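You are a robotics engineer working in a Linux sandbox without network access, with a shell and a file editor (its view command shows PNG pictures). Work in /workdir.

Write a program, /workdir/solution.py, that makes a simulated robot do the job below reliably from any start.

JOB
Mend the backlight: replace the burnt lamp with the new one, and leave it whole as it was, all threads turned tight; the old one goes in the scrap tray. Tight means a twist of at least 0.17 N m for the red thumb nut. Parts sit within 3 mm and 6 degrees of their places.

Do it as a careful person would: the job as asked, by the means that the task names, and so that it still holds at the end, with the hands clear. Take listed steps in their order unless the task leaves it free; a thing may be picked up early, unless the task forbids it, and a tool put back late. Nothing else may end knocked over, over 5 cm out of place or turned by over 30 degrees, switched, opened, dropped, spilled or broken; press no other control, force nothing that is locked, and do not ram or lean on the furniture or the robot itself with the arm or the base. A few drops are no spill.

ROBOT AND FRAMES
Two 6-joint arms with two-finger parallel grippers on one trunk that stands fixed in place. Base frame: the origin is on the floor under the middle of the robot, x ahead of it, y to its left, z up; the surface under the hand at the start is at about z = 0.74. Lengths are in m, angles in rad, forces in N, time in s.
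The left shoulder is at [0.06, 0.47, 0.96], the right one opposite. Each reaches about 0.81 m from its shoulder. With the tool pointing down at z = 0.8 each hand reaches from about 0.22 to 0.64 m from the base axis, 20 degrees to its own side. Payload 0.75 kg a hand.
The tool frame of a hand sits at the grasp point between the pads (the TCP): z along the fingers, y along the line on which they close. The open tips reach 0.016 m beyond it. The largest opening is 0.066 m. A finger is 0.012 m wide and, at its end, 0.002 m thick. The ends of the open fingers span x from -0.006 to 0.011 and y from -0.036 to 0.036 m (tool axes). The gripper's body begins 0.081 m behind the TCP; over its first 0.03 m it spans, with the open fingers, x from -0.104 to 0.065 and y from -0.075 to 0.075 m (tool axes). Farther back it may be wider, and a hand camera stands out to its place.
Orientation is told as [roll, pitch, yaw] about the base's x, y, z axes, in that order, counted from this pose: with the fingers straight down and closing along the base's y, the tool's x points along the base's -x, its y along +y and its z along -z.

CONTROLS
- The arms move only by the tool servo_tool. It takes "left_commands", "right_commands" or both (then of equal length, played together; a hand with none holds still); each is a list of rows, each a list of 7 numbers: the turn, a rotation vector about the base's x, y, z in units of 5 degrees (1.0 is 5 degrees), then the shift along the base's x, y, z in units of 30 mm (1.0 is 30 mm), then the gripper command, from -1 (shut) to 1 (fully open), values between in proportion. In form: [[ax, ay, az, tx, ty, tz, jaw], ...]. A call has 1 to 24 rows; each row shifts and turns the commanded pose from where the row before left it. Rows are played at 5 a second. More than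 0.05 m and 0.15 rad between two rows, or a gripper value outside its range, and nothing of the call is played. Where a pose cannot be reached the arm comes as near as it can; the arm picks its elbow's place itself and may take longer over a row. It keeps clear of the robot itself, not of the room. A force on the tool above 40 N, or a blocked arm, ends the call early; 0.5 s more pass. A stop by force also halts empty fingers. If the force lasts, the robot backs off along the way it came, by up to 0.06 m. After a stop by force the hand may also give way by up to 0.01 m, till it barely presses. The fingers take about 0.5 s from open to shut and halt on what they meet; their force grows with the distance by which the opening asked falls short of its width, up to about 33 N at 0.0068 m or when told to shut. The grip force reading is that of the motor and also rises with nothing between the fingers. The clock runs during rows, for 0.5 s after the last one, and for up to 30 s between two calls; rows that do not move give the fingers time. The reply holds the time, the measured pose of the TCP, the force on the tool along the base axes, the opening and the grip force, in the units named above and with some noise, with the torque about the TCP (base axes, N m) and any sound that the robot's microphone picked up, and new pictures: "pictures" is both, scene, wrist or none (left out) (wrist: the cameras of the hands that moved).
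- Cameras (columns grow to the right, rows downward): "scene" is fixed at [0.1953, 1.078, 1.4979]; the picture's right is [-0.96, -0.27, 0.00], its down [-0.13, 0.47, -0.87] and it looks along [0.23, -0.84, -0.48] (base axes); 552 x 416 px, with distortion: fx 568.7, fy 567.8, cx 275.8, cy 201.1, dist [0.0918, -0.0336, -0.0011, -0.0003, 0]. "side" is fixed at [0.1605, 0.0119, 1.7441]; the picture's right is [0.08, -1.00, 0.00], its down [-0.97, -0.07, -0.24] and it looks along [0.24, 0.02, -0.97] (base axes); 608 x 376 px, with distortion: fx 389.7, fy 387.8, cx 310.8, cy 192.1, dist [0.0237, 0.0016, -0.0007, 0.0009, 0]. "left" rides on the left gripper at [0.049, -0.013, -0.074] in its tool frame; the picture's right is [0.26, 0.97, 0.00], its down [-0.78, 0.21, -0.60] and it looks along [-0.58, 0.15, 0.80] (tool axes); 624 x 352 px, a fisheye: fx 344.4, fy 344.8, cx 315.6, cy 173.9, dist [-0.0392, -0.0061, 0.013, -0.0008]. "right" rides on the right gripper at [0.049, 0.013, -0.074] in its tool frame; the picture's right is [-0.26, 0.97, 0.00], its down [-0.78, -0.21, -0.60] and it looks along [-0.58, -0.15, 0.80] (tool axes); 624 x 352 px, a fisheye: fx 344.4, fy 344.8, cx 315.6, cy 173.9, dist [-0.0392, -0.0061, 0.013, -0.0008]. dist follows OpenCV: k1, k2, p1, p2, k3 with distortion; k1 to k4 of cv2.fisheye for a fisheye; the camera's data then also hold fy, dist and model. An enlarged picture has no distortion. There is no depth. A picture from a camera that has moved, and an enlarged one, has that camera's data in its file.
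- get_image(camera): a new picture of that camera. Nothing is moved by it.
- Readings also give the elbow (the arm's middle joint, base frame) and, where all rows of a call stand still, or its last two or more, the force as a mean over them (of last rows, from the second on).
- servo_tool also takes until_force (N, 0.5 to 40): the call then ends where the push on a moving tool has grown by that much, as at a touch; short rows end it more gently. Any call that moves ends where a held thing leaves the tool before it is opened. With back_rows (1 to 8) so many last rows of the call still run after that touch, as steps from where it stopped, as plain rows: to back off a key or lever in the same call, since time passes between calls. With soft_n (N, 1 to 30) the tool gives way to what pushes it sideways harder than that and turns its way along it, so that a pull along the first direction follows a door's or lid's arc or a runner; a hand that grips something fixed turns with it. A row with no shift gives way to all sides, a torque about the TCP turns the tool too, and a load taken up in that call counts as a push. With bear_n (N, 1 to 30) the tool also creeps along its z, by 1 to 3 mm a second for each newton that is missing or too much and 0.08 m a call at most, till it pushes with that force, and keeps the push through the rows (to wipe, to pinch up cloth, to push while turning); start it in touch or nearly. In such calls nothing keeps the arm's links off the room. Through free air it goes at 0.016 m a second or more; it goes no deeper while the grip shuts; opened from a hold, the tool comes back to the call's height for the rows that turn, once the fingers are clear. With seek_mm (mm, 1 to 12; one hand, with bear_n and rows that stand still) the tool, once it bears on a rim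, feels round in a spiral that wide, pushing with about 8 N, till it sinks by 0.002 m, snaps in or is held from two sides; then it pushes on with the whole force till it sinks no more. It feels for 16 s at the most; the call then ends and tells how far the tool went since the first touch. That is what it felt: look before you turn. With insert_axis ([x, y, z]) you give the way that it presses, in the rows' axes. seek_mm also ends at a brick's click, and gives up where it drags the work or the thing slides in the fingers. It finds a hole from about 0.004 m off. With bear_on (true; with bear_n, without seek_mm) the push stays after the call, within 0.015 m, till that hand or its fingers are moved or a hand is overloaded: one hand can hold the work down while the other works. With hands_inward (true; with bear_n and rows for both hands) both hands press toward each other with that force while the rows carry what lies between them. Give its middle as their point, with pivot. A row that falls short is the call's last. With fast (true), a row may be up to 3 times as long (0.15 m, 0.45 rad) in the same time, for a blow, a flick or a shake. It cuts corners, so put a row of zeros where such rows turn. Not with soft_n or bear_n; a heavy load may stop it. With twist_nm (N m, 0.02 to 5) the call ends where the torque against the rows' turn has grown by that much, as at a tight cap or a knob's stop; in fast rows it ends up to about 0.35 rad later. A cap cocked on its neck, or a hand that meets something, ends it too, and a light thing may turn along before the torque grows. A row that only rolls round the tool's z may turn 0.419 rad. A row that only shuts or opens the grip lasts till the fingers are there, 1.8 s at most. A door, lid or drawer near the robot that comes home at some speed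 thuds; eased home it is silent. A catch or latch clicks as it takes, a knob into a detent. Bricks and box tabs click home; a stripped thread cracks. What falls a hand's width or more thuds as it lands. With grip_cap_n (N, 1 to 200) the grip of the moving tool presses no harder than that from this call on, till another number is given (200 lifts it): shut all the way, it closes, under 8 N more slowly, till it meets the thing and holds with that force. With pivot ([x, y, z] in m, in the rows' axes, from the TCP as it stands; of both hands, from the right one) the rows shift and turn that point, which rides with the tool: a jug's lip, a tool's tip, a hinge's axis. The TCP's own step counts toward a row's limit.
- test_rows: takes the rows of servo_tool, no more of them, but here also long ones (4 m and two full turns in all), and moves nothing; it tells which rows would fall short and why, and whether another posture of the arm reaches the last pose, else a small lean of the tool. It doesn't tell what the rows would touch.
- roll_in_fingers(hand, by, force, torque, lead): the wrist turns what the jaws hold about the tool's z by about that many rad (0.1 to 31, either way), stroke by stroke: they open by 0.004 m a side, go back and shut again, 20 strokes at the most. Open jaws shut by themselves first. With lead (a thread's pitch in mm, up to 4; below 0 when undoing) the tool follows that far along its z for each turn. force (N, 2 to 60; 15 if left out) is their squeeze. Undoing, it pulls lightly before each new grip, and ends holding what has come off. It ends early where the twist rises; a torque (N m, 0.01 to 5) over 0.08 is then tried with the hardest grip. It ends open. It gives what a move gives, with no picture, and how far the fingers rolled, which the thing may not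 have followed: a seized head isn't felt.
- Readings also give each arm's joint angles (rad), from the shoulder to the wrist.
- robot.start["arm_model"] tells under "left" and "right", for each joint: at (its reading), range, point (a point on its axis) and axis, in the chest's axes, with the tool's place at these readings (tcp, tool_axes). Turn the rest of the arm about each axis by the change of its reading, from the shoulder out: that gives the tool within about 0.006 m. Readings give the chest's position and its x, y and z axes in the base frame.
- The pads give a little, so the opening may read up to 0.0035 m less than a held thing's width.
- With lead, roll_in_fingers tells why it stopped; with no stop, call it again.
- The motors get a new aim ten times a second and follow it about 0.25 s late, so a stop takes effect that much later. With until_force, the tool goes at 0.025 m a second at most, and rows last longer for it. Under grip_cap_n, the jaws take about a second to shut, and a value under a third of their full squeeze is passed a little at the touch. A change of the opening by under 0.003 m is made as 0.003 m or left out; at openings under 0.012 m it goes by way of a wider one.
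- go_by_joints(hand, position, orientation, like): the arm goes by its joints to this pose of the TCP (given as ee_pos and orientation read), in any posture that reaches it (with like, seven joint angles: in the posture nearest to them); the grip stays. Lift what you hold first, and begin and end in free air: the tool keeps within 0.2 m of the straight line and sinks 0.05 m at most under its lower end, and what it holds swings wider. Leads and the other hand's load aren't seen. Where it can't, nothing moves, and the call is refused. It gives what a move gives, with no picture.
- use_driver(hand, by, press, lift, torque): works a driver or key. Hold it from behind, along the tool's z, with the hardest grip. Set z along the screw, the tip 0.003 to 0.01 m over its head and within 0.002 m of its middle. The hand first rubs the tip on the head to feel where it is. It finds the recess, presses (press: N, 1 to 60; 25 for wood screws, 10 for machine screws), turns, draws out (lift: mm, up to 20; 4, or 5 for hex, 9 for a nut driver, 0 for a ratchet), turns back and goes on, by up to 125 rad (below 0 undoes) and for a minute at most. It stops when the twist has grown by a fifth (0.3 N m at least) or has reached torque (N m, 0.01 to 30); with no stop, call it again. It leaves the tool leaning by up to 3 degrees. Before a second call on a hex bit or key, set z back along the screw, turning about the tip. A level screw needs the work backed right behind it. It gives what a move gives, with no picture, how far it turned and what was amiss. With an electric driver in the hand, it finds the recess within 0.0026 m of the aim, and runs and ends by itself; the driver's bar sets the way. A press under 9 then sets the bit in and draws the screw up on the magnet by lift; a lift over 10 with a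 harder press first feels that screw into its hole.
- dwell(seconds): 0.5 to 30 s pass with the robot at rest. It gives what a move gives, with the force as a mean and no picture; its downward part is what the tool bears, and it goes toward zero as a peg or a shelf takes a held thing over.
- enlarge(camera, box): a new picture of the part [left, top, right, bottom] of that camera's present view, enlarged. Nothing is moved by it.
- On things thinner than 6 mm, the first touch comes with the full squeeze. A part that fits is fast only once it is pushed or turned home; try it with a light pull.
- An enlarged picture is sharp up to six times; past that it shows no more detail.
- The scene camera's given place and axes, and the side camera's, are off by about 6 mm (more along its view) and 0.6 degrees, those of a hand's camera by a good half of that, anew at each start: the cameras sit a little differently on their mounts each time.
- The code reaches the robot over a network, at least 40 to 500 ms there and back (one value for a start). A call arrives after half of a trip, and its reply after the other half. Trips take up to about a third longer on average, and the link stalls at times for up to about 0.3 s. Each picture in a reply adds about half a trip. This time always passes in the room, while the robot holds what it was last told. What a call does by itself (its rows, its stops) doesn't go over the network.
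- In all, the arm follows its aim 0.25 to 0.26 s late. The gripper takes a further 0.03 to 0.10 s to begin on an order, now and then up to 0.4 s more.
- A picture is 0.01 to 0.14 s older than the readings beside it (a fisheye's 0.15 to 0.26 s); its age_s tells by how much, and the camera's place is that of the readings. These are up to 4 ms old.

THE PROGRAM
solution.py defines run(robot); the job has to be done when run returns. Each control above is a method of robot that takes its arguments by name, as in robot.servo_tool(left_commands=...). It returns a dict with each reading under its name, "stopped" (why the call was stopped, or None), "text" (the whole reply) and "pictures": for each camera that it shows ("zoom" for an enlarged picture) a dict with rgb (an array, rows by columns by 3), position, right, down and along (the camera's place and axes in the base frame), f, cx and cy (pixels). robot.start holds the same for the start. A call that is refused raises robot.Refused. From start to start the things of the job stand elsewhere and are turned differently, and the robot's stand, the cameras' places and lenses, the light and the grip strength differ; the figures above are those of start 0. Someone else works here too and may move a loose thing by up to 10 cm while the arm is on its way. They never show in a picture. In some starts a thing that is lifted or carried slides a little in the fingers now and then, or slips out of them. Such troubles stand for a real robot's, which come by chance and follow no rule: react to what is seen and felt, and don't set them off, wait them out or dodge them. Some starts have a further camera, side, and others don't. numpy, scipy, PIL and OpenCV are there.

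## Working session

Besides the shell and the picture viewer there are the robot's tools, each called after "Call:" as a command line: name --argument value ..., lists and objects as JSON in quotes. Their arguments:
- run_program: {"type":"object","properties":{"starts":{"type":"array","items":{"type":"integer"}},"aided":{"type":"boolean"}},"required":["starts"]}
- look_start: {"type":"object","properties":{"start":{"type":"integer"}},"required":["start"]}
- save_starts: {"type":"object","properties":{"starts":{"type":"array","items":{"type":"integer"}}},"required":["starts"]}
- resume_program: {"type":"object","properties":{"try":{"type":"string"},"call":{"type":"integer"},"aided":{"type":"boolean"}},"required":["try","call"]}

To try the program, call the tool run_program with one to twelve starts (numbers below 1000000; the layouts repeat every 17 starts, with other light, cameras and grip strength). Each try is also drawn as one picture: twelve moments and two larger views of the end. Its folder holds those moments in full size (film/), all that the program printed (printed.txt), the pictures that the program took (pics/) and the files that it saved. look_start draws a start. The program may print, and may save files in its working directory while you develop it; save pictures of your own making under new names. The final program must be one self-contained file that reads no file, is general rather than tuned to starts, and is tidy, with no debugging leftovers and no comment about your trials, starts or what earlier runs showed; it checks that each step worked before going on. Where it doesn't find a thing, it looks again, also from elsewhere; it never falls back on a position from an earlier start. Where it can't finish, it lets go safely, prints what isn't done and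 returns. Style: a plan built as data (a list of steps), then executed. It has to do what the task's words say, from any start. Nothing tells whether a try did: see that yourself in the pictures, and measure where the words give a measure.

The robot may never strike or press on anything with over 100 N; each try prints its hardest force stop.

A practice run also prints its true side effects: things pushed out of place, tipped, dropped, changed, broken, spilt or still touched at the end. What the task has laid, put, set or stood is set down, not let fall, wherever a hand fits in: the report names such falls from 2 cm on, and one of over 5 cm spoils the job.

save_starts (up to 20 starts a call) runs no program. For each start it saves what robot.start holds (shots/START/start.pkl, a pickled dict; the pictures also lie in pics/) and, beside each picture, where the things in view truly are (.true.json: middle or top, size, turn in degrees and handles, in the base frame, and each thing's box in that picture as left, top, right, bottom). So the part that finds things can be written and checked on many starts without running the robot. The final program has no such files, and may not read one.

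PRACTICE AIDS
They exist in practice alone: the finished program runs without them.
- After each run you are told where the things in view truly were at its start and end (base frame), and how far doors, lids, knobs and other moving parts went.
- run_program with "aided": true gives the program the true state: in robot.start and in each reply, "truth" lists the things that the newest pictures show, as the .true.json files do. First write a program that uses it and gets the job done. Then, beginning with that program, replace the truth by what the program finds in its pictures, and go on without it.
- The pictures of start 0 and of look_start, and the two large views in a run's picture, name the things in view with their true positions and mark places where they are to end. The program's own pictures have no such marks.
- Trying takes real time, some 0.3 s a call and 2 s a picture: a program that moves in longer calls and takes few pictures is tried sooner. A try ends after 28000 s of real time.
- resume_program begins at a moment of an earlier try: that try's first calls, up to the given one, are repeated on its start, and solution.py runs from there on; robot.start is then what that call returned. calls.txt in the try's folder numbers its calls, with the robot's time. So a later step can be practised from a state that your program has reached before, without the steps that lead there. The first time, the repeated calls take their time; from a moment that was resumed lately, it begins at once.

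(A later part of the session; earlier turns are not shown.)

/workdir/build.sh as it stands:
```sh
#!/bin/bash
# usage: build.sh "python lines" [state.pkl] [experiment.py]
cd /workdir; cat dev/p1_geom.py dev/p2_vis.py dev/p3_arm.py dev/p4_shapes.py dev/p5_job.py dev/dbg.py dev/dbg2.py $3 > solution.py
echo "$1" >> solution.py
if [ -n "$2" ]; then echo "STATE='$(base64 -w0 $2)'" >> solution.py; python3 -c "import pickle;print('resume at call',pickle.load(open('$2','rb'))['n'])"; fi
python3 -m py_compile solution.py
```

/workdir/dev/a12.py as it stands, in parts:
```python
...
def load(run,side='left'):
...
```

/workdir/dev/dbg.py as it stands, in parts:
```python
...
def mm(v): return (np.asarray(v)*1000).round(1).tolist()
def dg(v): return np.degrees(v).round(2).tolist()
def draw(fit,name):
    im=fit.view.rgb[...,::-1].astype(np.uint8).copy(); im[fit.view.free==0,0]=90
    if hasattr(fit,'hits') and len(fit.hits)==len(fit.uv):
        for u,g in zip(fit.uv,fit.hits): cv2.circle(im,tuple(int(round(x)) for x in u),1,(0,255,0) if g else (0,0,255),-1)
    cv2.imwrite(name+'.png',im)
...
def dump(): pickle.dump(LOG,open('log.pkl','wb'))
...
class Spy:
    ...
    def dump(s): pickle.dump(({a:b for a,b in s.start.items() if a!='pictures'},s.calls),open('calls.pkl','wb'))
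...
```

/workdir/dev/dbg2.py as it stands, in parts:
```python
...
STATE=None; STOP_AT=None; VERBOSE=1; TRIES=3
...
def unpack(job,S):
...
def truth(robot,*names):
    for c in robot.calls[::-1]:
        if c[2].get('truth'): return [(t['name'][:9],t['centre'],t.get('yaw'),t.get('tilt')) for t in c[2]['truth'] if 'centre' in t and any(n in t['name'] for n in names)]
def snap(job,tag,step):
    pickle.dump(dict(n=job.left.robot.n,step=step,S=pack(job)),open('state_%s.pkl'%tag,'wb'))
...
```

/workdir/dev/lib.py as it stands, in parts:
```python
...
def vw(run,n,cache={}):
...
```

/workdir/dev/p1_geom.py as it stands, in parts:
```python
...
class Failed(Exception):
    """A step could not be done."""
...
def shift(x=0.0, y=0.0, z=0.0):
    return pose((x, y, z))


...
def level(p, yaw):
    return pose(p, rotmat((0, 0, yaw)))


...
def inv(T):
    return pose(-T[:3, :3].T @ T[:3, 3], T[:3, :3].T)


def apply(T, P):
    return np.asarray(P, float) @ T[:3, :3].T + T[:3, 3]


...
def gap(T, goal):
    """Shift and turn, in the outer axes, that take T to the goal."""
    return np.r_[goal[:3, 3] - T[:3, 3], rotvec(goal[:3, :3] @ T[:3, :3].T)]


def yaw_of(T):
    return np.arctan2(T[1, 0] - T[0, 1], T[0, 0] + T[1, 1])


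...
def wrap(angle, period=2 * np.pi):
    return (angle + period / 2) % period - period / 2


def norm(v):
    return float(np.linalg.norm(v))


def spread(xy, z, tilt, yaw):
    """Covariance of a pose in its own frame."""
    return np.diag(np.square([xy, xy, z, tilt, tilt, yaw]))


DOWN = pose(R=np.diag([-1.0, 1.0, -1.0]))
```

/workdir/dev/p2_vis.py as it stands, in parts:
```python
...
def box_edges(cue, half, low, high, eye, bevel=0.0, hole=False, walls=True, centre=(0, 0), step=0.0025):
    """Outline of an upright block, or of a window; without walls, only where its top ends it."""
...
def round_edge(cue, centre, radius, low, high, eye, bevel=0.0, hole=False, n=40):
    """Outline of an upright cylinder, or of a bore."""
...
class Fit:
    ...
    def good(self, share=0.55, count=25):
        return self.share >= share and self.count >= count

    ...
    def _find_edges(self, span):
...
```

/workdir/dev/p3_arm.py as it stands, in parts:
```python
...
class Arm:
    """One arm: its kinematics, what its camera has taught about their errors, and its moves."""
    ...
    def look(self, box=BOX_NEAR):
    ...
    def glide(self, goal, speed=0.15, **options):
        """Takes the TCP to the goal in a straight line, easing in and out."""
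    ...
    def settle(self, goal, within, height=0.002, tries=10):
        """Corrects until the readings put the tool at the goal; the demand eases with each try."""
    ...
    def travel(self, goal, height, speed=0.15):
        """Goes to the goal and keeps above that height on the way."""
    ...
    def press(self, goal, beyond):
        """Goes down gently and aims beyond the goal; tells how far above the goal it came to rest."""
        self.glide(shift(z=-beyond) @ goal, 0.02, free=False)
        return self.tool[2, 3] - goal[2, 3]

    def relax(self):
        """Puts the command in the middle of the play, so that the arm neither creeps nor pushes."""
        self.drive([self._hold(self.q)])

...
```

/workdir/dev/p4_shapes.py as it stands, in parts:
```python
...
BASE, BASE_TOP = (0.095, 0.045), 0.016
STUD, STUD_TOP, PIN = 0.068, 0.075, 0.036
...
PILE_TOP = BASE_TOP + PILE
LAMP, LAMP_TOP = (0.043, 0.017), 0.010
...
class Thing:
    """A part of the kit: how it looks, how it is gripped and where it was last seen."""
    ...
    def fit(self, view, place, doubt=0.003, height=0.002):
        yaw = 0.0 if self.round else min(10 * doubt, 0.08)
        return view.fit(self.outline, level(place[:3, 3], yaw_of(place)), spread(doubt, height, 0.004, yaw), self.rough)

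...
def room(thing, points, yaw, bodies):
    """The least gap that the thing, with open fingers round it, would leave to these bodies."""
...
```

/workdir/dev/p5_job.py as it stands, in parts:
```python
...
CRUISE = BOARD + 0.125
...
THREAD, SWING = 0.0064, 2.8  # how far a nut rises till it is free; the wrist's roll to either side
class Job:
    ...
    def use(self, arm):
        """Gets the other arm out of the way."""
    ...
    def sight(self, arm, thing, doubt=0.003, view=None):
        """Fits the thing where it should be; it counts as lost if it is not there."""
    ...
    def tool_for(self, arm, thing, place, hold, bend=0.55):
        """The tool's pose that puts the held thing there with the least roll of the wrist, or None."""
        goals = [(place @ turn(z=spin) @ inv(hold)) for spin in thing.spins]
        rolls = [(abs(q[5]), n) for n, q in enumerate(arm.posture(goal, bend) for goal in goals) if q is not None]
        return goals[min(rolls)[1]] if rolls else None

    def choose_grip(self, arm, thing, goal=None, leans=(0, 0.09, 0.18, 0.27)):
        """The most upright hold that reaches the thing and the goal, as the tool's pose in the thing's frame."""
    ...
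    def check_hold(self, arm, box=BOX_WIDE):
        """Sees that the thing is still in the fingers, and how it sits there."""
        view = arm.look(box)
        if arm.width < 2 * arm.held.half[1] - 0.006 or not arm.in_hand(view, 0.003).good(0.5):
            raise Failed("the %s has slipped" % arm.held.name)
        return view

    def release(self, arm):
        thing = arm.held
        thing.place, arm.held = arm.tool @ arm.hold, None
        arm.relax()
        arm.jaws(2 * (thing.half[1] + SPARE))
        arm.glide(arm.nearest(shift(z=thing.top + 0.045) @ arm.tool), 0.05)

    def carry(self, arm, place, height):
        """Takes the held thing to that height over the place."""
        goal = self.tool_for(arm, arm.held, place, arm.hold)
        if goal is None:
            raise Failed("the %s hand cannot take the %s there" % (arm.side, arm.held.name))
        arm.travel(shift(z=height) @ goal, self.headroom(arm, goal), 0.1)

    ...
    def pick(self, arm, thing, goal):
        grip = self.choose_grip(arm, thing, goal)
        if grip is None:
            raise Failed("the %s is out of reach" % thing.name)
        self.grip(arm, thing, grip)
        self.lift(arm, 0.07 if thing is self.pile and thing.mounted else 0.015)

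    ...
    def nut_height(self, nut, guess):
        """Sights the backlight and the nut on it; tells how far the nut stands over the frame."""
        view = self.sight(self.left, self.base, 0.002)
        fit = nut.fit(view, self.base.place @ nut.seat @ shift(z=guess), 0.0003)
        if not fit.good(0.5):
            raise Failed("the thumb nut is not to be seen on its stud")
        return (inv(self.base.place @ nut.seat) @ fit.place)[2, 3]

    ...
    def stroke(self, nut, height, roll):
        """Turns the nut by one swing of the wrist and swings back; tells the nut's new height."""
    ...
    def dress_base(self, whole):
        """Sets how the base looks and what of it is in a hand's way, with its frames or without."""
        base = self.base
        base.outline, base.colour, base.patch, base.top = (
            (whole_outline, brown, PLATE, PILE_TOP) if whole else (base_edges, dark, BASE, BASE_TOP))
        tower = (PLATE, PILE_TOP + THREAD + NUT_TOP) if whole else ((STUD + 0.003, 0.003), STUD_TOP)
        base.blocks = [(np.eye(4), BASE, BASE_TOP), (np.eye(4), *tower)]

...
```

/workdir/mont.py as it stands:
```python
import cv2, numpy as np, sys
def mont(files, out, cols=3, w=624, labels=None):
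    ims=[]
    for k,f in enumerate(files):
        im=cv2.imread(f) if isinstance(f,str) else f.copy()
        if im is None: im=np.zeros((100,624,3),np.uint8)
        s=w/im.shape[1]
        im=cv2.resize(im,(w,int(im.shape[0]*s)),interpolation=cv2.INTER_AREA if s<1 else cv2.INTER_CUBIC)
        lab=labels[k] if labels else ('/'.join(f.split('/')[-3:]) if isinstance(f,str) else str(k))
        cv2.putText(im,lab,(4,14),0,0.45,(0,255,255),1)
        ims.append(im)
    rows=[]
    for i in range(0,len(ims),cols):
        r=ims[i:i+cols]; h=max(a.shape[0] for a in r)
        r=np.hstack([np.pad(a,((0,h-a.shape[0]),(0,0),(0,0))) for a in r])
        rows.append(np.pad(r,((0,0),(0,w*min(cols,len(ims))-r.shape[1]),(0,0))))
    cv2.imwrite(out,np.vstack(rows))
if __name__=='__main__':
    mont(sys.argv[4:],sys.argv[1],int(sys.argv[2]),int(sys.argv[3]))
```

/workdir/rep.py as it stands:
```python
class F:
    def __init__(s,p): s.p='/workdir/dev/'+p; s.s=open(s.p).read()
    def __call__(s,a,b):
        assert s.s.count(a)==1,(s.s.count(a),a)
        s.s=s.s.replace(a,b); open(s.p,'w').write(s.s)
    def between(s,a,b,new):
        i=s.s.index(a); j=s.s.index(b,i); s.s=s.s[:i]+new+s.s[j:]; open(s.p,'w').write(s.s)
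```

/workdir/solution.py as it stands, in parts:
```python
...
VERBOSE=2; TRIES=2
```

View /tmp/m.png

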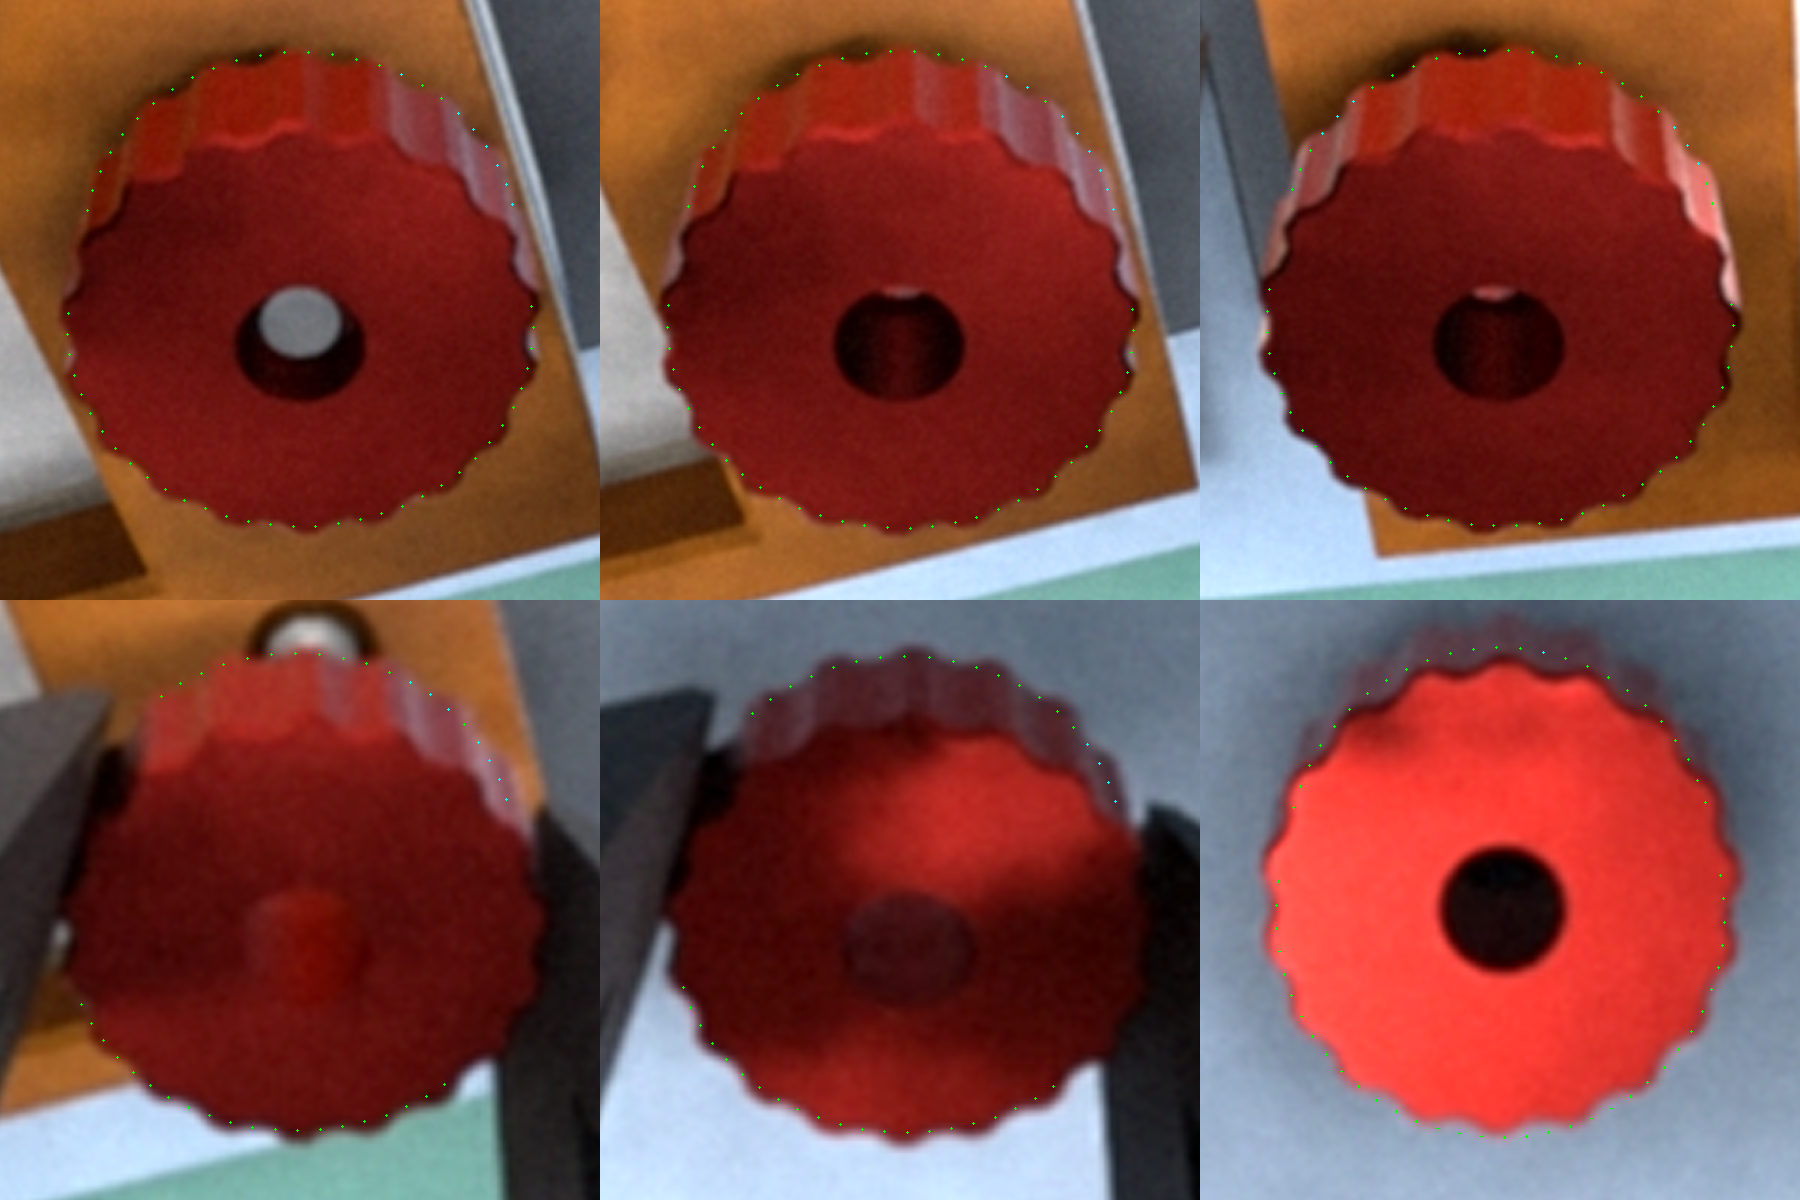

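```bash
cd /workdir && cat > dev/a21.py <<'E'
exec(open('dev/lib.py').read())
run='runs/028_start12'; base=Thing('b',whole_outline,brown,BASE,PILE_TOP)
def mk(r,z):
    def o(eye):
        e=round_edge("red",(0,0),r,z,z,eye,n=72); k=e[3]@eye<0.25*norm(eye[:2])
        return [(e[0],)+tuple(a[k] for a in e[1:])]
    return o
data=[]
B=level((0.369,0.109,0.7475),np.radians(-91.2))
for n,x,h in [(160,-1,0),(164,-1,0),(337,1,0),(341,1,0)]+[(n,-1,min(6.4,0.89*(i+1))) for i,n in enumerate((172,179,185,191,197,203,209,215,221,228,236,243,250,256,263,270))]+[(n,1,min(6.4,0.89*(i+1))) for i,n in enumerate((347,355,362,369,375,381,389,396))]:
    v=vw(run,n); f=base.fit(v,B,0.002); v.doubt=v.doubt*0+1e-12*np.eye(6); data.append((n,v,f.place@shift(x*STUD,0,PILE_TOP),h))
for r,z in ((0.01183,0.01325),(0.0117,0.0137),(0.0116,0.0139)):
    o=[]
    for n,v,pl,h in data:
        f=v.fit(mk(r,z),pl@shift(z=h/1000),spread(0.0002,0.002,1e-5,1e-5),0.0003); d=(inv(pl)@f.place)[:3,3]
        t,w=f._find_edges(3+0.0003*v.f/f.seen[2,3]); res=np.average(((t-f.uv)*f.normal).sum(1),weights=w+1e-6)*f.seen[2,3]/v.f
        o.append('%.1f:%.2f(%.2f,%.2f)'%(h,d[2]*1000,res*1000,f.share))
    print(r,z,' '.join(o))
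v=vw(run,498); print([ (np.round(v.logs[y,x,0]-v.logs[y,x,2],2)) for x,y in ((260,150),(330,110),(380,350),(200,200),(480,200),(420,250),(600,100),(250,60))],v.rgb.shape)
E
python3 dev/a21.py
```

```text
0.01183 0.01325 0.0:-0.14(0.01,1.00) 0.0:-0.33(-0.01,1.00) 0.0:-0.09(0.01,1.00) 0.0:-0.36(-0.00,1.00) 0.9:0.53(-0.00,1.00) 1.8:1.39(-0.02,1.00) 2.7:2.30(-0.02,1.00) 3.6:3.16(-0.01,1.00) 4.5:4.06(-0.02,1.00) 5.3:4.98(-0.03,1.00) 6.2:5.25(-0.02,1.00) 6.4:5.20(-0.01,1.00) 6.4:5.55(-0.02,1.00) 6.4:5.48(-0.01,1.00) 6.4:6.00(-0.03,1.00) 6.4:5.66(-0.03,1.00) 6.4:5.93(-0.02,1.00) 6.4:5.65(-0.01,1.00) 6.4:5.52(-0.03,1.00) 6.4:5.69(-0.01,1.00) 0.9:0.57(0.02,1.00) 1.8:1.42(0.01,1.00) 2.7:2.37(0.00,1.00) 3.6:3.30(-0.01,1.00) 4.5:4.17(-0.01,1.00) 5.3:5.06(-0.00,1.00) 6.2:5.37(0.01,1.00) 6.4:6.13(-0.00,1.00)
0.0117 0.0137 0.0:-0.28(0.02,1.00) 0.0:-0.56(0.00,1.00) 0.0:-0.18(0.04,1.00) 0.0:-0.53(0.02,1.00) 0.9:0.35(0.00,1.00) 1.8:1.19(0.00,1.00) 2.7:2.13(0.00,1.00) 3.6:2.97(0.00,1.00) 4.5:3.86(0.00,1.00) 5.3:4.77(-0.01,1.00) 6.2:5.06(0.01,1.00) 6.4:5.01(0.01,1.00) 6.4:5.33(-0.00,1.00) 6.4:5.25(0.02,0.98) 6.4:5.82(-0.01,1.00) 6.4:5.48(-0.01,1.00) 6.4:5.73(-0.00,1.00) 6.4:5.44(0.02,1.00) 6.4:5.31(-0.00,1.00) 6.4:5.47(0.02,1.00) 0.9:0.36(0.03,1.00) 1.8:1.23(0.02,1.00) 2.7:2.19(0.02,1.00) 3.6:3.11(0.01,1.00) 4.5:3.94(0.02,1.00) 5.3:4.87(0.02,1.00) 6.2:5.18(0.02,1.00) 6.4:5.93(0.02,1.00)
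0.0116 0.0139 0.0:-0.22(0.03,1.00) 0.0:-0.54(0.01,0.98) 0.0:-0.09(0.05,1.00) 0.0:-0.54(0.05,0.98) 0.9:0.33(0.03,1.00) 1.8:1.18(0.02,1.00) 2.7:2.13(0.02,1.00) 3.6:2.93(0.03,1.00) 4.5:3.87(0.03,1.00) 5.3:4.74(0.01,1.00) 6.2:5.06(0.02,1.00) 6.4:5.01(0.03,1.00) 6.4:5.29(0.02,1.00) 6.4:5.26(0.03,0.95) 6.4:5.79(0.00,1.00) 6.4:5.46(0.01,1.00) 6.4:5.73(0.02,0.98) 6.4:5.45(0.02,1.00) 6.4:5.31(0.01,1.00) 6.4:5.46(0.04,1.00) 0.9:0.37(0.04,1.00) 1.8:1.24(0.04,1.00) 2.7:2.19(0.03,1.00) 3.6:3.10(0.03,1.00) 4.5:3.96(0.04,0.98) 5.3:4.84(0.04,1.00) 6.2:5.16(0.04,0.98) 6.4:5.92(0.03,1.00)
[np.float32(0.36), np.float32(0.37), np.float32(0.39), np.float32(0.97), np.float32(0.68), np.float32(0.67), np.float32(-0.24), np.float32(0.59)] (624, 624, 3)
```

```bash
cd /workdir && python3 - <<'E'
from rep import F
f=F('p2_vis.py')
f('''    "light":''','''    "tan": lambda r, g, b: 2.4 * (r - g) - 0.8 * (g - b),
    "light":''')
f=F('p4_shapes.py')
f('''    return [round_edge("red", (0, 0), 0.01183, 0.0045, 0.01325, eye, n=60)]
''','''    """The far part of the nut's rim; its near wall mirrors the room."""
    cue, P, tangent, outward = round_edge("red", (0, 0), 0.01183, 0.0129, 0.0129, eye, n=120)
    far = outward @ eye < 0.25 * norm(eye[:2])
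    return [(cue, P[far], tangent[far], outward[far])]
''')
f('box_edges("warm", half, 0, LAMP_TOP, eye) if burnt','box_edges("tan", half, 0, LAMP_TOP, eye) if burnt')
f('''        yaw = 0.0 if self.round else min(10 * doubt, 0.08)
        return view.fit(self.outline, level(place[:3, 3], yaw_of(place)), spread(doubt, height, 0.004, yaw), self.rough)
''','''        yaw = 0.0 if self.round else min(10 * doubt, 0.08)
        return view.fit(self.outline, level(place[:3, 3], yaw_of(place)), spread(doubt, height, 0.004, yaw), self.rough)
''')
f=F('p5_job.py')
f('''        fit = thing.fit(view, thing.place, doubt)
        if not fit.good(0.8):
            fit = thing.fit(view, thing.fit(view, thing.place, 0.01, 0.004).place, 0.002)
''','''        fit = thing.fit(view, thing.place, doubt, 0.0003 if thing.round else 0.002)
        if not fit.good(0.8):
            fit = thing.fit(view, thing.fit(view, thing.place, 0.01, 0.003).place, 0.002)
''')
f('''        view = self.sight(self.left, self.base, 0.002)
        fit = nut.fit(view, self.base.place @ nut.seat @ shift(z=guess), 0.0003)
        if not fit.good(0.5):
''','''        view = self.sight(self.left, self.base, 0.002, view)
        view.doubt = spread(1e-5, 1e-5, 1e-5, 1e-5)
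        fit = nut.fit(view, self.base.place @ nut.seat @ shift(z=guess), 0.0002)
        if not fit.good(0.6):
''')
f('def nut_height(self, nut, guess):','def nut_height(self, nut, guess, view=None):')
f('''            for _ in range(16):
                height, before = self.stroke(nut, height, SWING), height
                if before > THREAD - 0.0006:
                    break
            else:
                raise Failed("the thumb nut does not come off")
            nut.place = level(apply(self.base.place @ nut.seat, (0, 0, height)), yaw_of(arm.tool @ DOWN))
''','''            heights = [height]
            while sum(height > THREAD - 0.001 for height in heights) < 3:
                if len(heights) > 14:
                    raise Failed("the thumb nut does not come off")
                heights.append(self.stroke(nut, heights[-1], SWING))
            nut.place = level(apply(self.base.place @ nut.seat, (0, 0, THREAD)), yaw_of(arm.tool @ DOWN))
''')
f('THREAD, SWING = 0.0064, 2.8','THREAD, SWING = 0.006, 2.8')
f('''        thing.place, arm.held = arm.tool @ arm.hold, None
        arm.relax()
''','''        thing.place, arm.held = arm.tool @ arm.hold, None
        arm.relax()
''')
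f('''        self.release(arm)
        self.sight(arm, thing)

''','''        self.release(arm)
        thing.place[2, 3] = place[2, 3]
        self.sight(arm, thing)

''')
f('''    def clear_hands(self):''','''    def lower_on(self, arm, hover, depth, beyond, watch):
        """Lines the held part up over its seat and lowers it; tells how far above the seat it stopped."""
        thing = arm.held
        for _ in range(2):
            view = self.check_hold(arm)
            if watch:
                self.sight(arm, self.base, 0.002, view)
            goal = self.tool_for(arm, thing, self.base.place @ thing.seat, arm.hold, 0.42)
            arm.settle(shift(z=hover) @ goal, 0.0005, 0.0015)
        return arm.press(shift(z=depth) @ goal, beyond) + depth

    def fit_lamp(self):
        arm, lamp = self.left, self.new
        self.pick(arm, lamp, self.base.place @ lamp.seat)
        self.carry(arm, self.base.place @ lamp.seat, 0.075)
        self.sight(arm, self.base, 0.003, self.check_hold(arm))
        self.carry(arm, self.base.place @ lamp.seat, 0.012)
        for _ in range(5):
            if self.lower_on(arm, 0.011, 0.0, 0.004, True) < 0.003:
                break
            arm.glide(shift(z=0.006) @ arm.tool, 0.03)
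        else:
            raise Failed("the new lamp does not go on its pins")
        self.release(arm)
        view = self.sight(arm, self.base)
        self.sight(arm, lamp, 0.002, view)
        self.check_seated(lamp)

    def check_seated(self, part):
        miss = inv(self.base.place @ part.seat) @ part.place
        if norm(miss[:3, 3]) > 0.002 or abs(wrap(yaw_of(miss), np.pi)) > 0.04:
            raise Failed("the %s does not sit in its place" % part.name)
        part.mounted = True

    def clear_hands(self):''')
f('''    ("clear the hands",''','''    ("set the new lamp on its pins", Job.fit_lamp),
    ("clear the hands",''')
f=F('p3_arm.py')
f('''        doubt = np.diag(np.square([doubt, 0.0006, doubt, 0.01, tilt, 0.01]))
''','''        doubt = np.diag(np.square([doubt, 0.0006, doubt, 0.01, tilt, 0.01]))
        if thing.round:  # its picture does not tell its depth
            doubt = spread(0.001, 1e-5, 1e-5, 1e-5)
''')
f=F('dbg2.py')
f("t=%.0f %s'%(number,robot.n,job.left.reply['t'] if not robot.calls else robot.calls[-1][2].get('t',0),what))","%s'%(number,robot.n,what))")
f('''def pack(job):''','''_nh=Job.nut_height
def _n(s,*a):
    global VERBOSE
    V=VERBOSE; VERBOSE=min(V,1)
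    try: h=_nh(s,*a)
    finally: VERBOSE=V
    if V: print('h%.1f'%(h*1000),end=' ')
    return h
Job.nut_height=_n
_pr=Arm.press
def _p(s,goal,beyond):
    m=gap(s.tool,goal); r=_pr(s,goal,beyond)
    if VERBOSE: print('   #%d press'%s.robot.n,s.held.name,'from',mm(m[:3]),'to',mm(gap(s.tool,goal)[:3]),dg(gap(s.tool,goal)[3:]),'F',s.force)
    return r
Arm.press=_p
def pack(job):''')
E
cat > dev/a22.py <<'E'
exec(open('dev/lib.py').read())
run='runs/028_start12'; t=Thing('n',burnt_outline,brown,LAMP,LAMP_TOP)
for n,pl in ((449,level((0.3698,0.1089,0.7637),-1.59)),(456,None),(467,level((0.3004,-0.0408,0.7473),-1.57)),(477,level((0.2968,-0.0363,0.749),-1.57)),(489,None),(492,None),(498,level((0.4856,-0.1751,0.7512),-2.29))):
    v=vw(run,n)
    if pl is None: pl=v.camera@inv(v.meta['seat'])@v.meta['hold']
    f=t.fit(v,pl,0.002); print(n,P(pl),P(f.place),round(f.share,2))
E
python3 dev/a22.py; python3 - <<'E'
import pickle
D=pickle.load(open('/workdir/runs/028_start12/state_9.pkl','rb')); print(D['n'],D['step'])
E
./build.sh "VERBOSE=2; TRIES=2" runs/028_start12/state_9.pkl; grep -c . runs/028_start12/calls.txt; sed -n 439,443p runs/028_start12/calls.txt
```

```text
449 (369.8 108.9 763.7|-91.1 t0.0) (369.9 108.6 763.1|-91.2 t0.0) 0.89
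456 (369.2 109.3 777.8|-91.2 t0.2) (369.3 109.2 777.0|-91.2 t0.0) 0.89
467 (300.4 -40.8 747.3|-90.0 t0.0) (300.4 -40.8 747.4|-90.0 t0.0) 0.98
477 (296.8 -36.3 749.0|-90.0 t0.0) (296.8 -36.3 749.0|-89.9 t0.1) 0.92
489 (484.6 -175.7 818.8|-131.1 t0.2) (484.5 -175.7 819.1|-131.1 t0.2) 0.95
492 (484.5 -176.8 763.8|-131.2 t0.2) (484.6 -176.7 763.6|-131.1 t0.2) 0.83
498 (485.6 -175.1 751.2|-131.2 t0.0) (486.3 -176.2 751.3|-131.4 t0.0) 0.68
441 9
resume at call 441
538
439 703.0 s servo_tool
440 703.9 s servo_tool
441 704.1 s enlarge
442 706.6 s servo_tool
443 708.0 s servo_tool
```

```bash
cd /workdir && python3 - <<'E'
from rep import F
import pickle,glob
f=F('dbg2.py')
f.between("        D=pickle.loads(base64","    else: robot=Spy","""        D=pickle.loads(base64.b64decode(STATE)); robot=Spy(robot,D['n']); robot.start=D['start']
        job=Job(robot); unpack(job,D['S']); first=D['step']
""")
f("step=step,S=pack(job))","step=step,S=pack(job),start={a:b for a,b in job.left.robot.start.items() if a not in('pictures','truth','text')})")
S=pickle.load(open('runs/028_start12/calls.pkl','rb'))[0]
for p in glob.glob('runs/028_start12/state_*.pkl'):
    D=pickle.load(open(p,'rb')); D['start']={a:b for a,b in S.items() if a not in('truth','text')}; pickle.dump(D,open(p,'wb'))
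E
./build.sh "VERBOSE=2; TRIES=2" runs/028_start12/state_9.pkl
```

```text
resume at call 441
```

Call:
resume_program --try "028_start12" --call 441 --aided true

```text
start 12: the program crashed; ended at 704 s after 0 calls; force stops 0; side effects: lb base was pushed out of place; picture: runs/029_start12/film.png
truly, at the start (base frame, m): new lamp middle [0.32, -0.151, 0.753], turned 142.0 degrees; white reflector middle [0.475, 0.04, 0.774], turned -90.0 degrees; blue diffuser frame middle [0.475, 0.04, 0.788], turned -90.0 degrees; opal pane middle [0.475, 0.04, 0.796], turned -90.0 degrees; wooden field frame middle [0.475, 0.04, 0.806], turned -90.0 degrees; red thumb nut middle [0.475, 0.108, 0.819], turned -90.0 degrees; red thumb nut middle [0.475, -0.028, 0.819], turned -90.0 degrees; scrap tray top [0.496, -0.172, 0.752], turned -130.0 degrees; repair kit board middle [0.45, 0.04, 0.748], turned -90.0 degrees; backlight base middle [0.475, 0.04, 0.786], turned -90.0 degrees; scrap tray middle [0.496, -0.172, 0.76], turned 50.0 degrees; backlight leaflet middle [0.736, 0.066, 0.873], turned -91.0 degrees
truly, at the end (base frame, m): new lamp middle [0.377, 0.268, 0.753], turned 1.0 degrees; white reflector middle [0.474, 0.27, 0.766], turned -90.0 degrees; blue diffuser frame middle [0.474, 0.27, 0.78], turned -90.0 degrees; opal pane middle [0.474, 0.27, 0.788], turned -90.0 degrees; wooden field frame middle [0.474, 0.27, 0.798], turned -90.0 degrees; red thumb nut middle [0.359, 0.357, 0.755], turned -30.0 degrees; red thumb nut middle [0.445, 0.11, 0.755], turned 132.0 degrees; burnt lamp middle [0.372, 0.111, 0.769], turned -90.0 degrees; scrap tray top [0.496, -0.172, 0.752], turned -130.0 degrees; backlight base middle [0.371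, 0.112, 0.786], turned -90.0 degrees; repair kit board middle [0.45, 0.04, 0.748], turned -90.0 degrees; backlight leaflet middle [0.736, 0.066, 0.873], turned -91.0 degrees; checkered cloth middle [0.779, 0.426, 0.762], its own corners [[0.74, 0.44, 0.741], [0.687, 0.387, 0.772], [0.774, 0.331, 0.741], [0.828, 0.493, 0.746]], 22% lying open; scrap tray middle [0.496, -0.172, 0.76], turned 50.0 degrees
Traceback (most recent call last):
  File "solution.py", line 1438, in run
    job=Job(robot); unpack(job,D['S']); first=D['step']
                    ~~~~~~^^^^^^^^^^^^
  File "solution.py", line 1428, in unpack
    setattr(o,a,conv(b))
    ~~~~~~~^^^^^^^^^^^^^
AttributeError: 'NoneType' object has no attribute 'side' and no __dict__ for setting new attributes
```

```bash
cd /workdir && python3 - <<'E'
from rep import F
import pickle,glob
f=F('dbg2.py')
f("for k,t in job.__dict__.items() if isinstance(t,(Thing,Arm))}\n    def conv","for k,t in job.__dict__.items() if isinstance(t,(Thing,Arm)) and k!='active'}\n    def conv")
f("for k,t in job.__dict__.items() if isinstance(t,(Thing,Arm))}\n    S['job']","for k,t in job.__dict__.items() if isinstance(t,(Thing,Arm)) and k!='active'}\n    S['job']")
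for p in glob.glob('runs/028_start12/state_*.pkl'):
    D=pickle.load(open(p,'rb')); a=D['S'].pop('active',None)
    if a: D['S']['job']['active']=('@obj',a['side'])
    pickle.dump(D,open(p,'wb'))
E
./build.sh "VERBOSE=2; TRIES=2" runs/028_start12/state_9.pkl; wc -l dev/p[1-5]*.py solution.py
```

```text
resume at call 441
    92 dev/p1_geom.py
   211 dev/p2_vis.py
   323 dev/p3_arm.py
   191 dev/p4_shapes.py
   512 dev/p5_job.py
  1456 solution.py
  2785 total
```

Call:
resume_program --try "028_start12" --call 441 --aided true

```text
start 12: the program ran to its end; ended at 831 s after 95 calls; force stops 0; side effects: lb base was pushed out of place; picture: runs/030_start12/film.png
truly, at the start (base frame, m): new lamp middle [0.32, -0.151, 0.753], turned 142.0 degrees; white reflector middle [0.475, 0.04, 0.774], turned -90.0 degrees; blue diffuser frame middle [0.475, 0.04, 0.788], turned -90.0 degrees; opal pane middle [0.475, 0.04, 0.796], turned -90.0 degrees; wooden field frame middle [0.475, 0.04, 0.806], turned -90.0 degrees; red thumb nut middle [0.475, 0.108, 0.819], turned -90.0 degrees; red thumb nut middle [0.475, -0.028, 0.819], turned -90.0 degrees; scrap tray top [0.496, -0.172, 0.752], turned -130.0 degrees; repair kit board middle [0.45, 0.04, 0.748], turned -90.0 degrees; backlight base middle [0.475, 0.04, 0.786], turned -90.0 degrees; scrap tray middle [0.496, -0.172, 0.76], turned 50.0 degrees; backlight leaflet middle [0.736, 0.066, 0.873], turned -91.0 degrees
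truly, at the end (base frame, m): new lamp middle [0.372, 0.111, 0.769], turned -89.0 degrees; white reflector middle [0.474, 0.27, 0.766], turned -90.0 degrees; blue diffuser frame middle [0.474, 0.27, 0.78], turned -90.0 degrees; opal pane middle [0.474, 0.27, 0.788], turned -90.0 degrees; wooden field frame middle [0.474, 0.27, 0.798], turned -90.0 degrees; red thumb nut middle [0.359, 0.357, 0.755], turned -30.0 degrees; red thumb nut middle [0.445, 0.11, 0.755], turned 132.0 degrees; burnt lamp middle [0.499, -0.173, 0.757], turned -130.0 degrees; scrap tray top [0.496, -0.172, 0.752], turned -130.0 degrees; backlight base middle [0.372, 0.112, 0.786], turned -90.0 degrees; scrap tray middle [0.496, -0.172, 0.76], turned 50.0 degrees; repair kit board middle [0.45, 0.04, 0.748], turned -90.0 degrees
== 9 #441 put the burnt lamp in the scrap tray
   #445 sight l backlight (369.9 109.1 747.8|-91.1 t0.1) 0.99 150
   #449 sight l backlight (369.9 109.0 747.5|-91.1 t0.0) 0.98 95
   #455 in hand burnt lamp [-0.0, 0.0, -0.6] [0.03, -0.14, -0.14] 0.87 132 w 0.0329
   #460 in hand burnt lamp [0.1, 0.1, -0.1] [0.13, -0.17, -0.01] 0.97 146 w 0.0329
   #461 press burnt lamp from [-0.9, -1.1, -13.5] to [-0.9, -2.0, 1.4] [-0.24, -0.11, -0.03] F [-7.  14.7  6.4]
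   #466 sight l burnt lamp (301.5 -38.5 747.4|-89.8 t0.0) 0.96 163
   #472 sight r burnt lamp (298.3 -34.1 748.8|-89.7 t0.2) 0.93 158
   #476 sight r burnt lamp (298.1 -33.9 749.1|-89.7 t0.1) 0.93 158
   #482 in hand burnt lamp [-0.5, 0.1, 0.2] [0.01, 0.21, -0.23] 0.88 132 w 0.0329
   #487 in hand burnt lamp [0.2, -0.1, 0.3] [0.02, -0.37, -0.03] 0.89 134 w 0.0329
   #487 sight r scrap tray (484.2 -177.0 741.3|48.7 t0.0) 0.97 56
   #490 in hand burnt lamp [-0.1, 0.0, -0.1] [-0.01, 0.16, 0.03] 0.81 122 w 0.0329
   #491 press burnt lamp from [-1.3, 0.1, -16.1] to [-2.2, -0.5, -5.4] [-0.32, 0.74, 0.05] F [-8.1 -5.2 13.8]
   #496 sight r burnt lamp (487.5 -177.0 751.3|-131.3 t0.0) 0.69 118
== 10 #496 set the new lamp on its pins
   #502 sight l new lamp (376.8 265.7 747.2|-0.0 t0.1) 1.0 242
   #506 sight l new lamp (376.7 265.5 746.9|-0.0 t0.1) 0.93 224
   #513 in hand new lamp [-0.1, 0.1, 0.1] [-0.34, -0.35, -0.19] 0.94 210 w 0.0329
   #518 in hand new lamp [-0.0, -0.0, -0.0] [-0.24, 0.12, 0.0] 0.92 206 w 0.0329
   #518 sight l backlight (370.0 109.0 747.9|-91.2 t0.0) 1.0 54
   #521 in hand new lamp [0.0, -0.0, 0.1] [-0.07, -0.14, -0.01] 0.97 218 w 0.0329
   #521 sight l backlight (369.9 109.1 747.6|-91.2 t0.0) 0.98 90
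   #525 in hand new lamp [-0.0, -0.0, 0.0] [-0.03, -0.0, 0.0] 0.98 220 w 0.0329
   #525 sight l backlight (369.8 109.1 747.6|-91.1 t0.0) 0.99 90
   #526 press new lamp from [-0.4, 0.0, -11.3] to [-0.3, 0.1, 0.7] [-0.14, 0.18, 0.0] F [-3.1  3.3  8.2]
   #531 sight l backlight (370.2 108.9 747.8|-91.1 t0.0) 0.98 121
   #531 sight l new lamp (370.4 108.8 763.2|-90.9 t0.1) 0.99 240
== 11 #531 clear the hands
done #536
```

```bash
cd /workdir && cat > dev/e19.py <<'E'
def experiment(job):
    arm,pile,base=job.left,job.pile,job.base; robot=arm.robot
    job.use(arm)
    seat=lambda: base.place@pile.seat
    grip=job.choose_grip(arm,pile,seat())
    arm.travel(shift(z=0.064)@job.tool_for(arm,pile,seat(),inv(grip)),CRUISE); job.sight(arm,base); job.sight(arm,base)
    job.pick(arm,pile,seat())
    B=base.place.copy()
    for dx,dy in ((0.07,0.06),(0.04,0.05)):
        job.carry(arm,shift(dx,dy)@seat(),0.07); v=job.check_hold(arm); f=base.fit(v,B,0.002); print('loaded',P(f.place),f.share,f.count); draw(f,'loaded%d'%(dx*100))
    job.carry(arm,seat(),0.066); snap(job,'hover',0)
    r=job.lower_on(arm,0.063,0.052,0.0,False); print(r); arm.look(); print(truth(robot,'base','white','blue','opal','wooden'))
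    if r<0.055:
        for d in (0.04,0.028,0.016):
            goal=job.tool_for(arm,pile,seat(),arm.hold); r=arm.press(shift(z=d)@goal,0.0)
            if r>0.004: break
        else:
            arm.press(goal,0.004); job.release(arm); job.dress_base(True); job.sight(arm,base); print(truth(robot,'base','white','blue','opal','wooden','new'))
            pile.mounted=True; snap(job,'whole',0)
E
./build.sh "VERBOSE=2; TRIES=2" runs/030_start12/state_11.pkl dev/e19.py; head -3 runs/030_start12/calls.txt; tail -1 runs/030_start12/calls.txt
```

```text
resume at call 531
1 1.5 s go_by_joints
2 3.0 s go_by_joints
3 3.9 s servo_tool
536 830.5 s servo_tool
```

Call:
resume_program --try "030_start12" --call 531 --aided true

```text
start 12: the program ran to its end; ended at 893 s after 68 calls; force stops 0; side effects: lb base was pushed out of place; picture: runs/031_start12/film.png
truly, at the start (base frame, m): new lamp middle [0.32, -0.151, 0.753], turned 142.0 degrees; white reflector middle [0.475, 0.04, 0.774], turned -90.0 degrees; blue diffuser frame middle [0.475, 0.04, 0.788], turned -90.0 degrees; opal pane middle [0.475, 0.04, 0.796], turned -90.0 degrees; wooden field frame middle [0.475, 0.04, 0.806], turned -90.0 degrees; red thumb nut middle [0.475, 0.108, 0.819], turned -90.0 degrees; red thumb nut middle [0.475, -0.028, 0.819], turned -90.0 degrees; scrap tray top [0.496, -0.172, 0.752], turned -130.0 degrees; repair kit board middle [0.45, 0.04, 0.748], turned -90.0 degrees; backlight base middle [0.475, 0.04, 0.786], turned -90.0 degrees; scrap tray middle [0.496, -0.172, 0.76], turned 50.0 degrees; backlight leaflet middle [0.736, 0.066, 0.873], turned -91.0 degrees
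truly, at the end (base frame, m): new lamp middle [0.377, 0.112, 0.774], turned -90.0 degrees; white reflector middle [0.373, 0.111, 0.774], turned -90.0 degrees; blue diffuser frame middle [0.373, 0.111, 0.788], turned -90.0 degrees; opal pane middle [0.373, 0.111, 0.796], turned -90.0 degrees; wooden field frame middle [0.373, 0.111, 0.806], turned -90.0 degrees; red thumb nut middle [0.359, 0.357, 0.755], turned -30.0 degrees; red thumb nut middle [0.445, 0.11, 0.755], turned 132.0 degrees; burnt lamp middle [0.324, -0.039, 0.753], turned -88.0 degrees; scrap tray top [0.507, -0.174, 0.752], turned -129.0 degrees; backlight base middle [0.372, 0.112, 0.786], turned -90.0 degrees; repair kit board middle [0.45, 0.04, 0.748], turned -90.0 degrees; scrap tray middle [0.507, -0.174, 0.76], turned 51.0 degrees; backlight leaflet middle [0.736, 0.066, 0.873], turned -91.0 degrees
   #534 sight l backlight (370.4 108.8 747.9|-91.1 t0.0) 0.94 117
   #535 sight l backlight (370.5 108.7 747.9|-91.1 t0.0) 0.94 117
   #539 sight l pile of frames (474.2 265.8 755.4|-91.6 t0.1) 0.99 221
   #543 sight l pile of frames (474.2 265.8 755.2|-91.6 t0.1) 0.99 221
   #551 in hand pile of frames [-0.7, -0.3, -0.1] [0.25, -0.11, 0.24] 0.92 170 w 0.0551
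   #556 in hand pile of frames [-0.8, 0.3, -4.5] [-0.13, 0.18, -0.1] 0.91 174 w 0.0551
loaded (369.7 108.8 748.4|-91.2 t0.0) 1.0 30
   #561 in hand pile of frames [0.0, 0.0, 0.0] [0.02, -0.01, 0.01] 0.86 164 w 0.0551
loaded (369.7 108.8 748.3|-91.2 t0.0) 1.0 32
   #565 in hand pile of frames [1.8, -0.1, -0.0] [0.07, 0.07, -0.31] 0.89 169 w 0.0551
   #577 in hand pile of frames [-0.0, 0.0, -0.0] [-0.0, -0.0, -0.0] 0.89 168 w 0.0551
   #588 press pile of frames from [0.1, 0.8, -12.3] to [0.2, 1.2, -1.3] [0.02, -0.07, 0.3] F [-1.3 -1.   1.6]
0.053326348895671734
[('white ref', [0.372, 0.112, 0.819], -90.0, 0), ('blue diff', [0.372, 0.11, 0.841], -90.0, 0), ('opal pane', [0.372, 0.11, 0.849], -90.0, 0), ('wooden fi', [0.372, 0.11, 0.859], -90.0, 0), ('backlight', [0.372, 0.112, 0.786], -90.0, 0)]
   #591 press pile of frames from [-0.3, 1.6, -12.4] to [0.1, 1.2, -0.6] [0.13, -0.11, 0.25] F [ 0.  -0.2  1.2]
   #592 press pile of frames from [0.1, 1.2, -12.6] to [0.1, 1.0, 0.4] [-0.17, 0.0, 0.25] F [-1.6  0.2  0.7]
   #593 press pile of frames from [0.1, 1.0, -11.6] to [0.2, 1.4, -0.1] [-0.12, 0.07, 0.2] F [ 0.9 -1.8  1.9]
   #594 press pile of frames from [0.2, 1.4, -16.1] to [-0.2, 1.6, -7.2] [-0.02, 0.11, 0.22] F [-5.5  6.5 22.5]
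   #599 sight l backlight (370.7 108.6 748.1|-91.1 t0.5) 0.99 336
[('new lamp', [0.377, 0.112, 0.774], -90.0, 17), ('white ref', [0.373, 0.111, 0.774], -90.0, 0), ('blue diff', [0.373, 0.111, 0.788], -90.0, 0), ('opal pane', [0.373, 0.111, 0.796], -90.0, 0), ('wooden fi', [0.373, 0.111, 0.806], -90.0, 0), ('backlight', [0.372, 0.112, 0.786], -90.0, 0)]
```

```bash
cd /workdir && ls runs/031_start12 runs/031_start12/film; grep -v "servo_tool$\|enlarge$" runs/031_start12/calls.txt | head; diff <(head -531 runs/030_start12/calls.txt) <(head -531 runs/031_start12/calls.txt) | head -10; python3 mont.py /tmp/m.png 3 600 runs/031_start12/loaded7.png runs/031_start12/loaded4.png $(ls runs/031_start12/pics/*zoom.png | sed -n '1p;5p;6p;10p')
```

```text
runs/031_start12:
calls.pkl
calls.txt
film
film.png
loaded4.png
loaded7.png
log.pkl
pics
printed.txt
solution.py
state_hover.pkl
state_whole.pkl

runs/031_start12/film:
00_704s.png
01_704s.png
02_741s.png
03_741s.png
04_783s.png
05_783s.png
06_825s.png
07_825s.png
08_869s.png
09_869s.png
10_893s.png
11_893s.png
1 1.5 s go_by_joints
2 3.0 s go_by_joints
483,530c483,530
< 483 760.7 s servo_tool
< 484 764.4 s servo_tool
< 485 765.7 s servo_tool
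< 486 766.6 s servo_tool
< 487 766.8 s enlarge
< 488 768.5 s servo_tool
< 489 769.4 s servo_tool
< 490 769.6 s enlarge
< 491 772.0 s servo_tool
```

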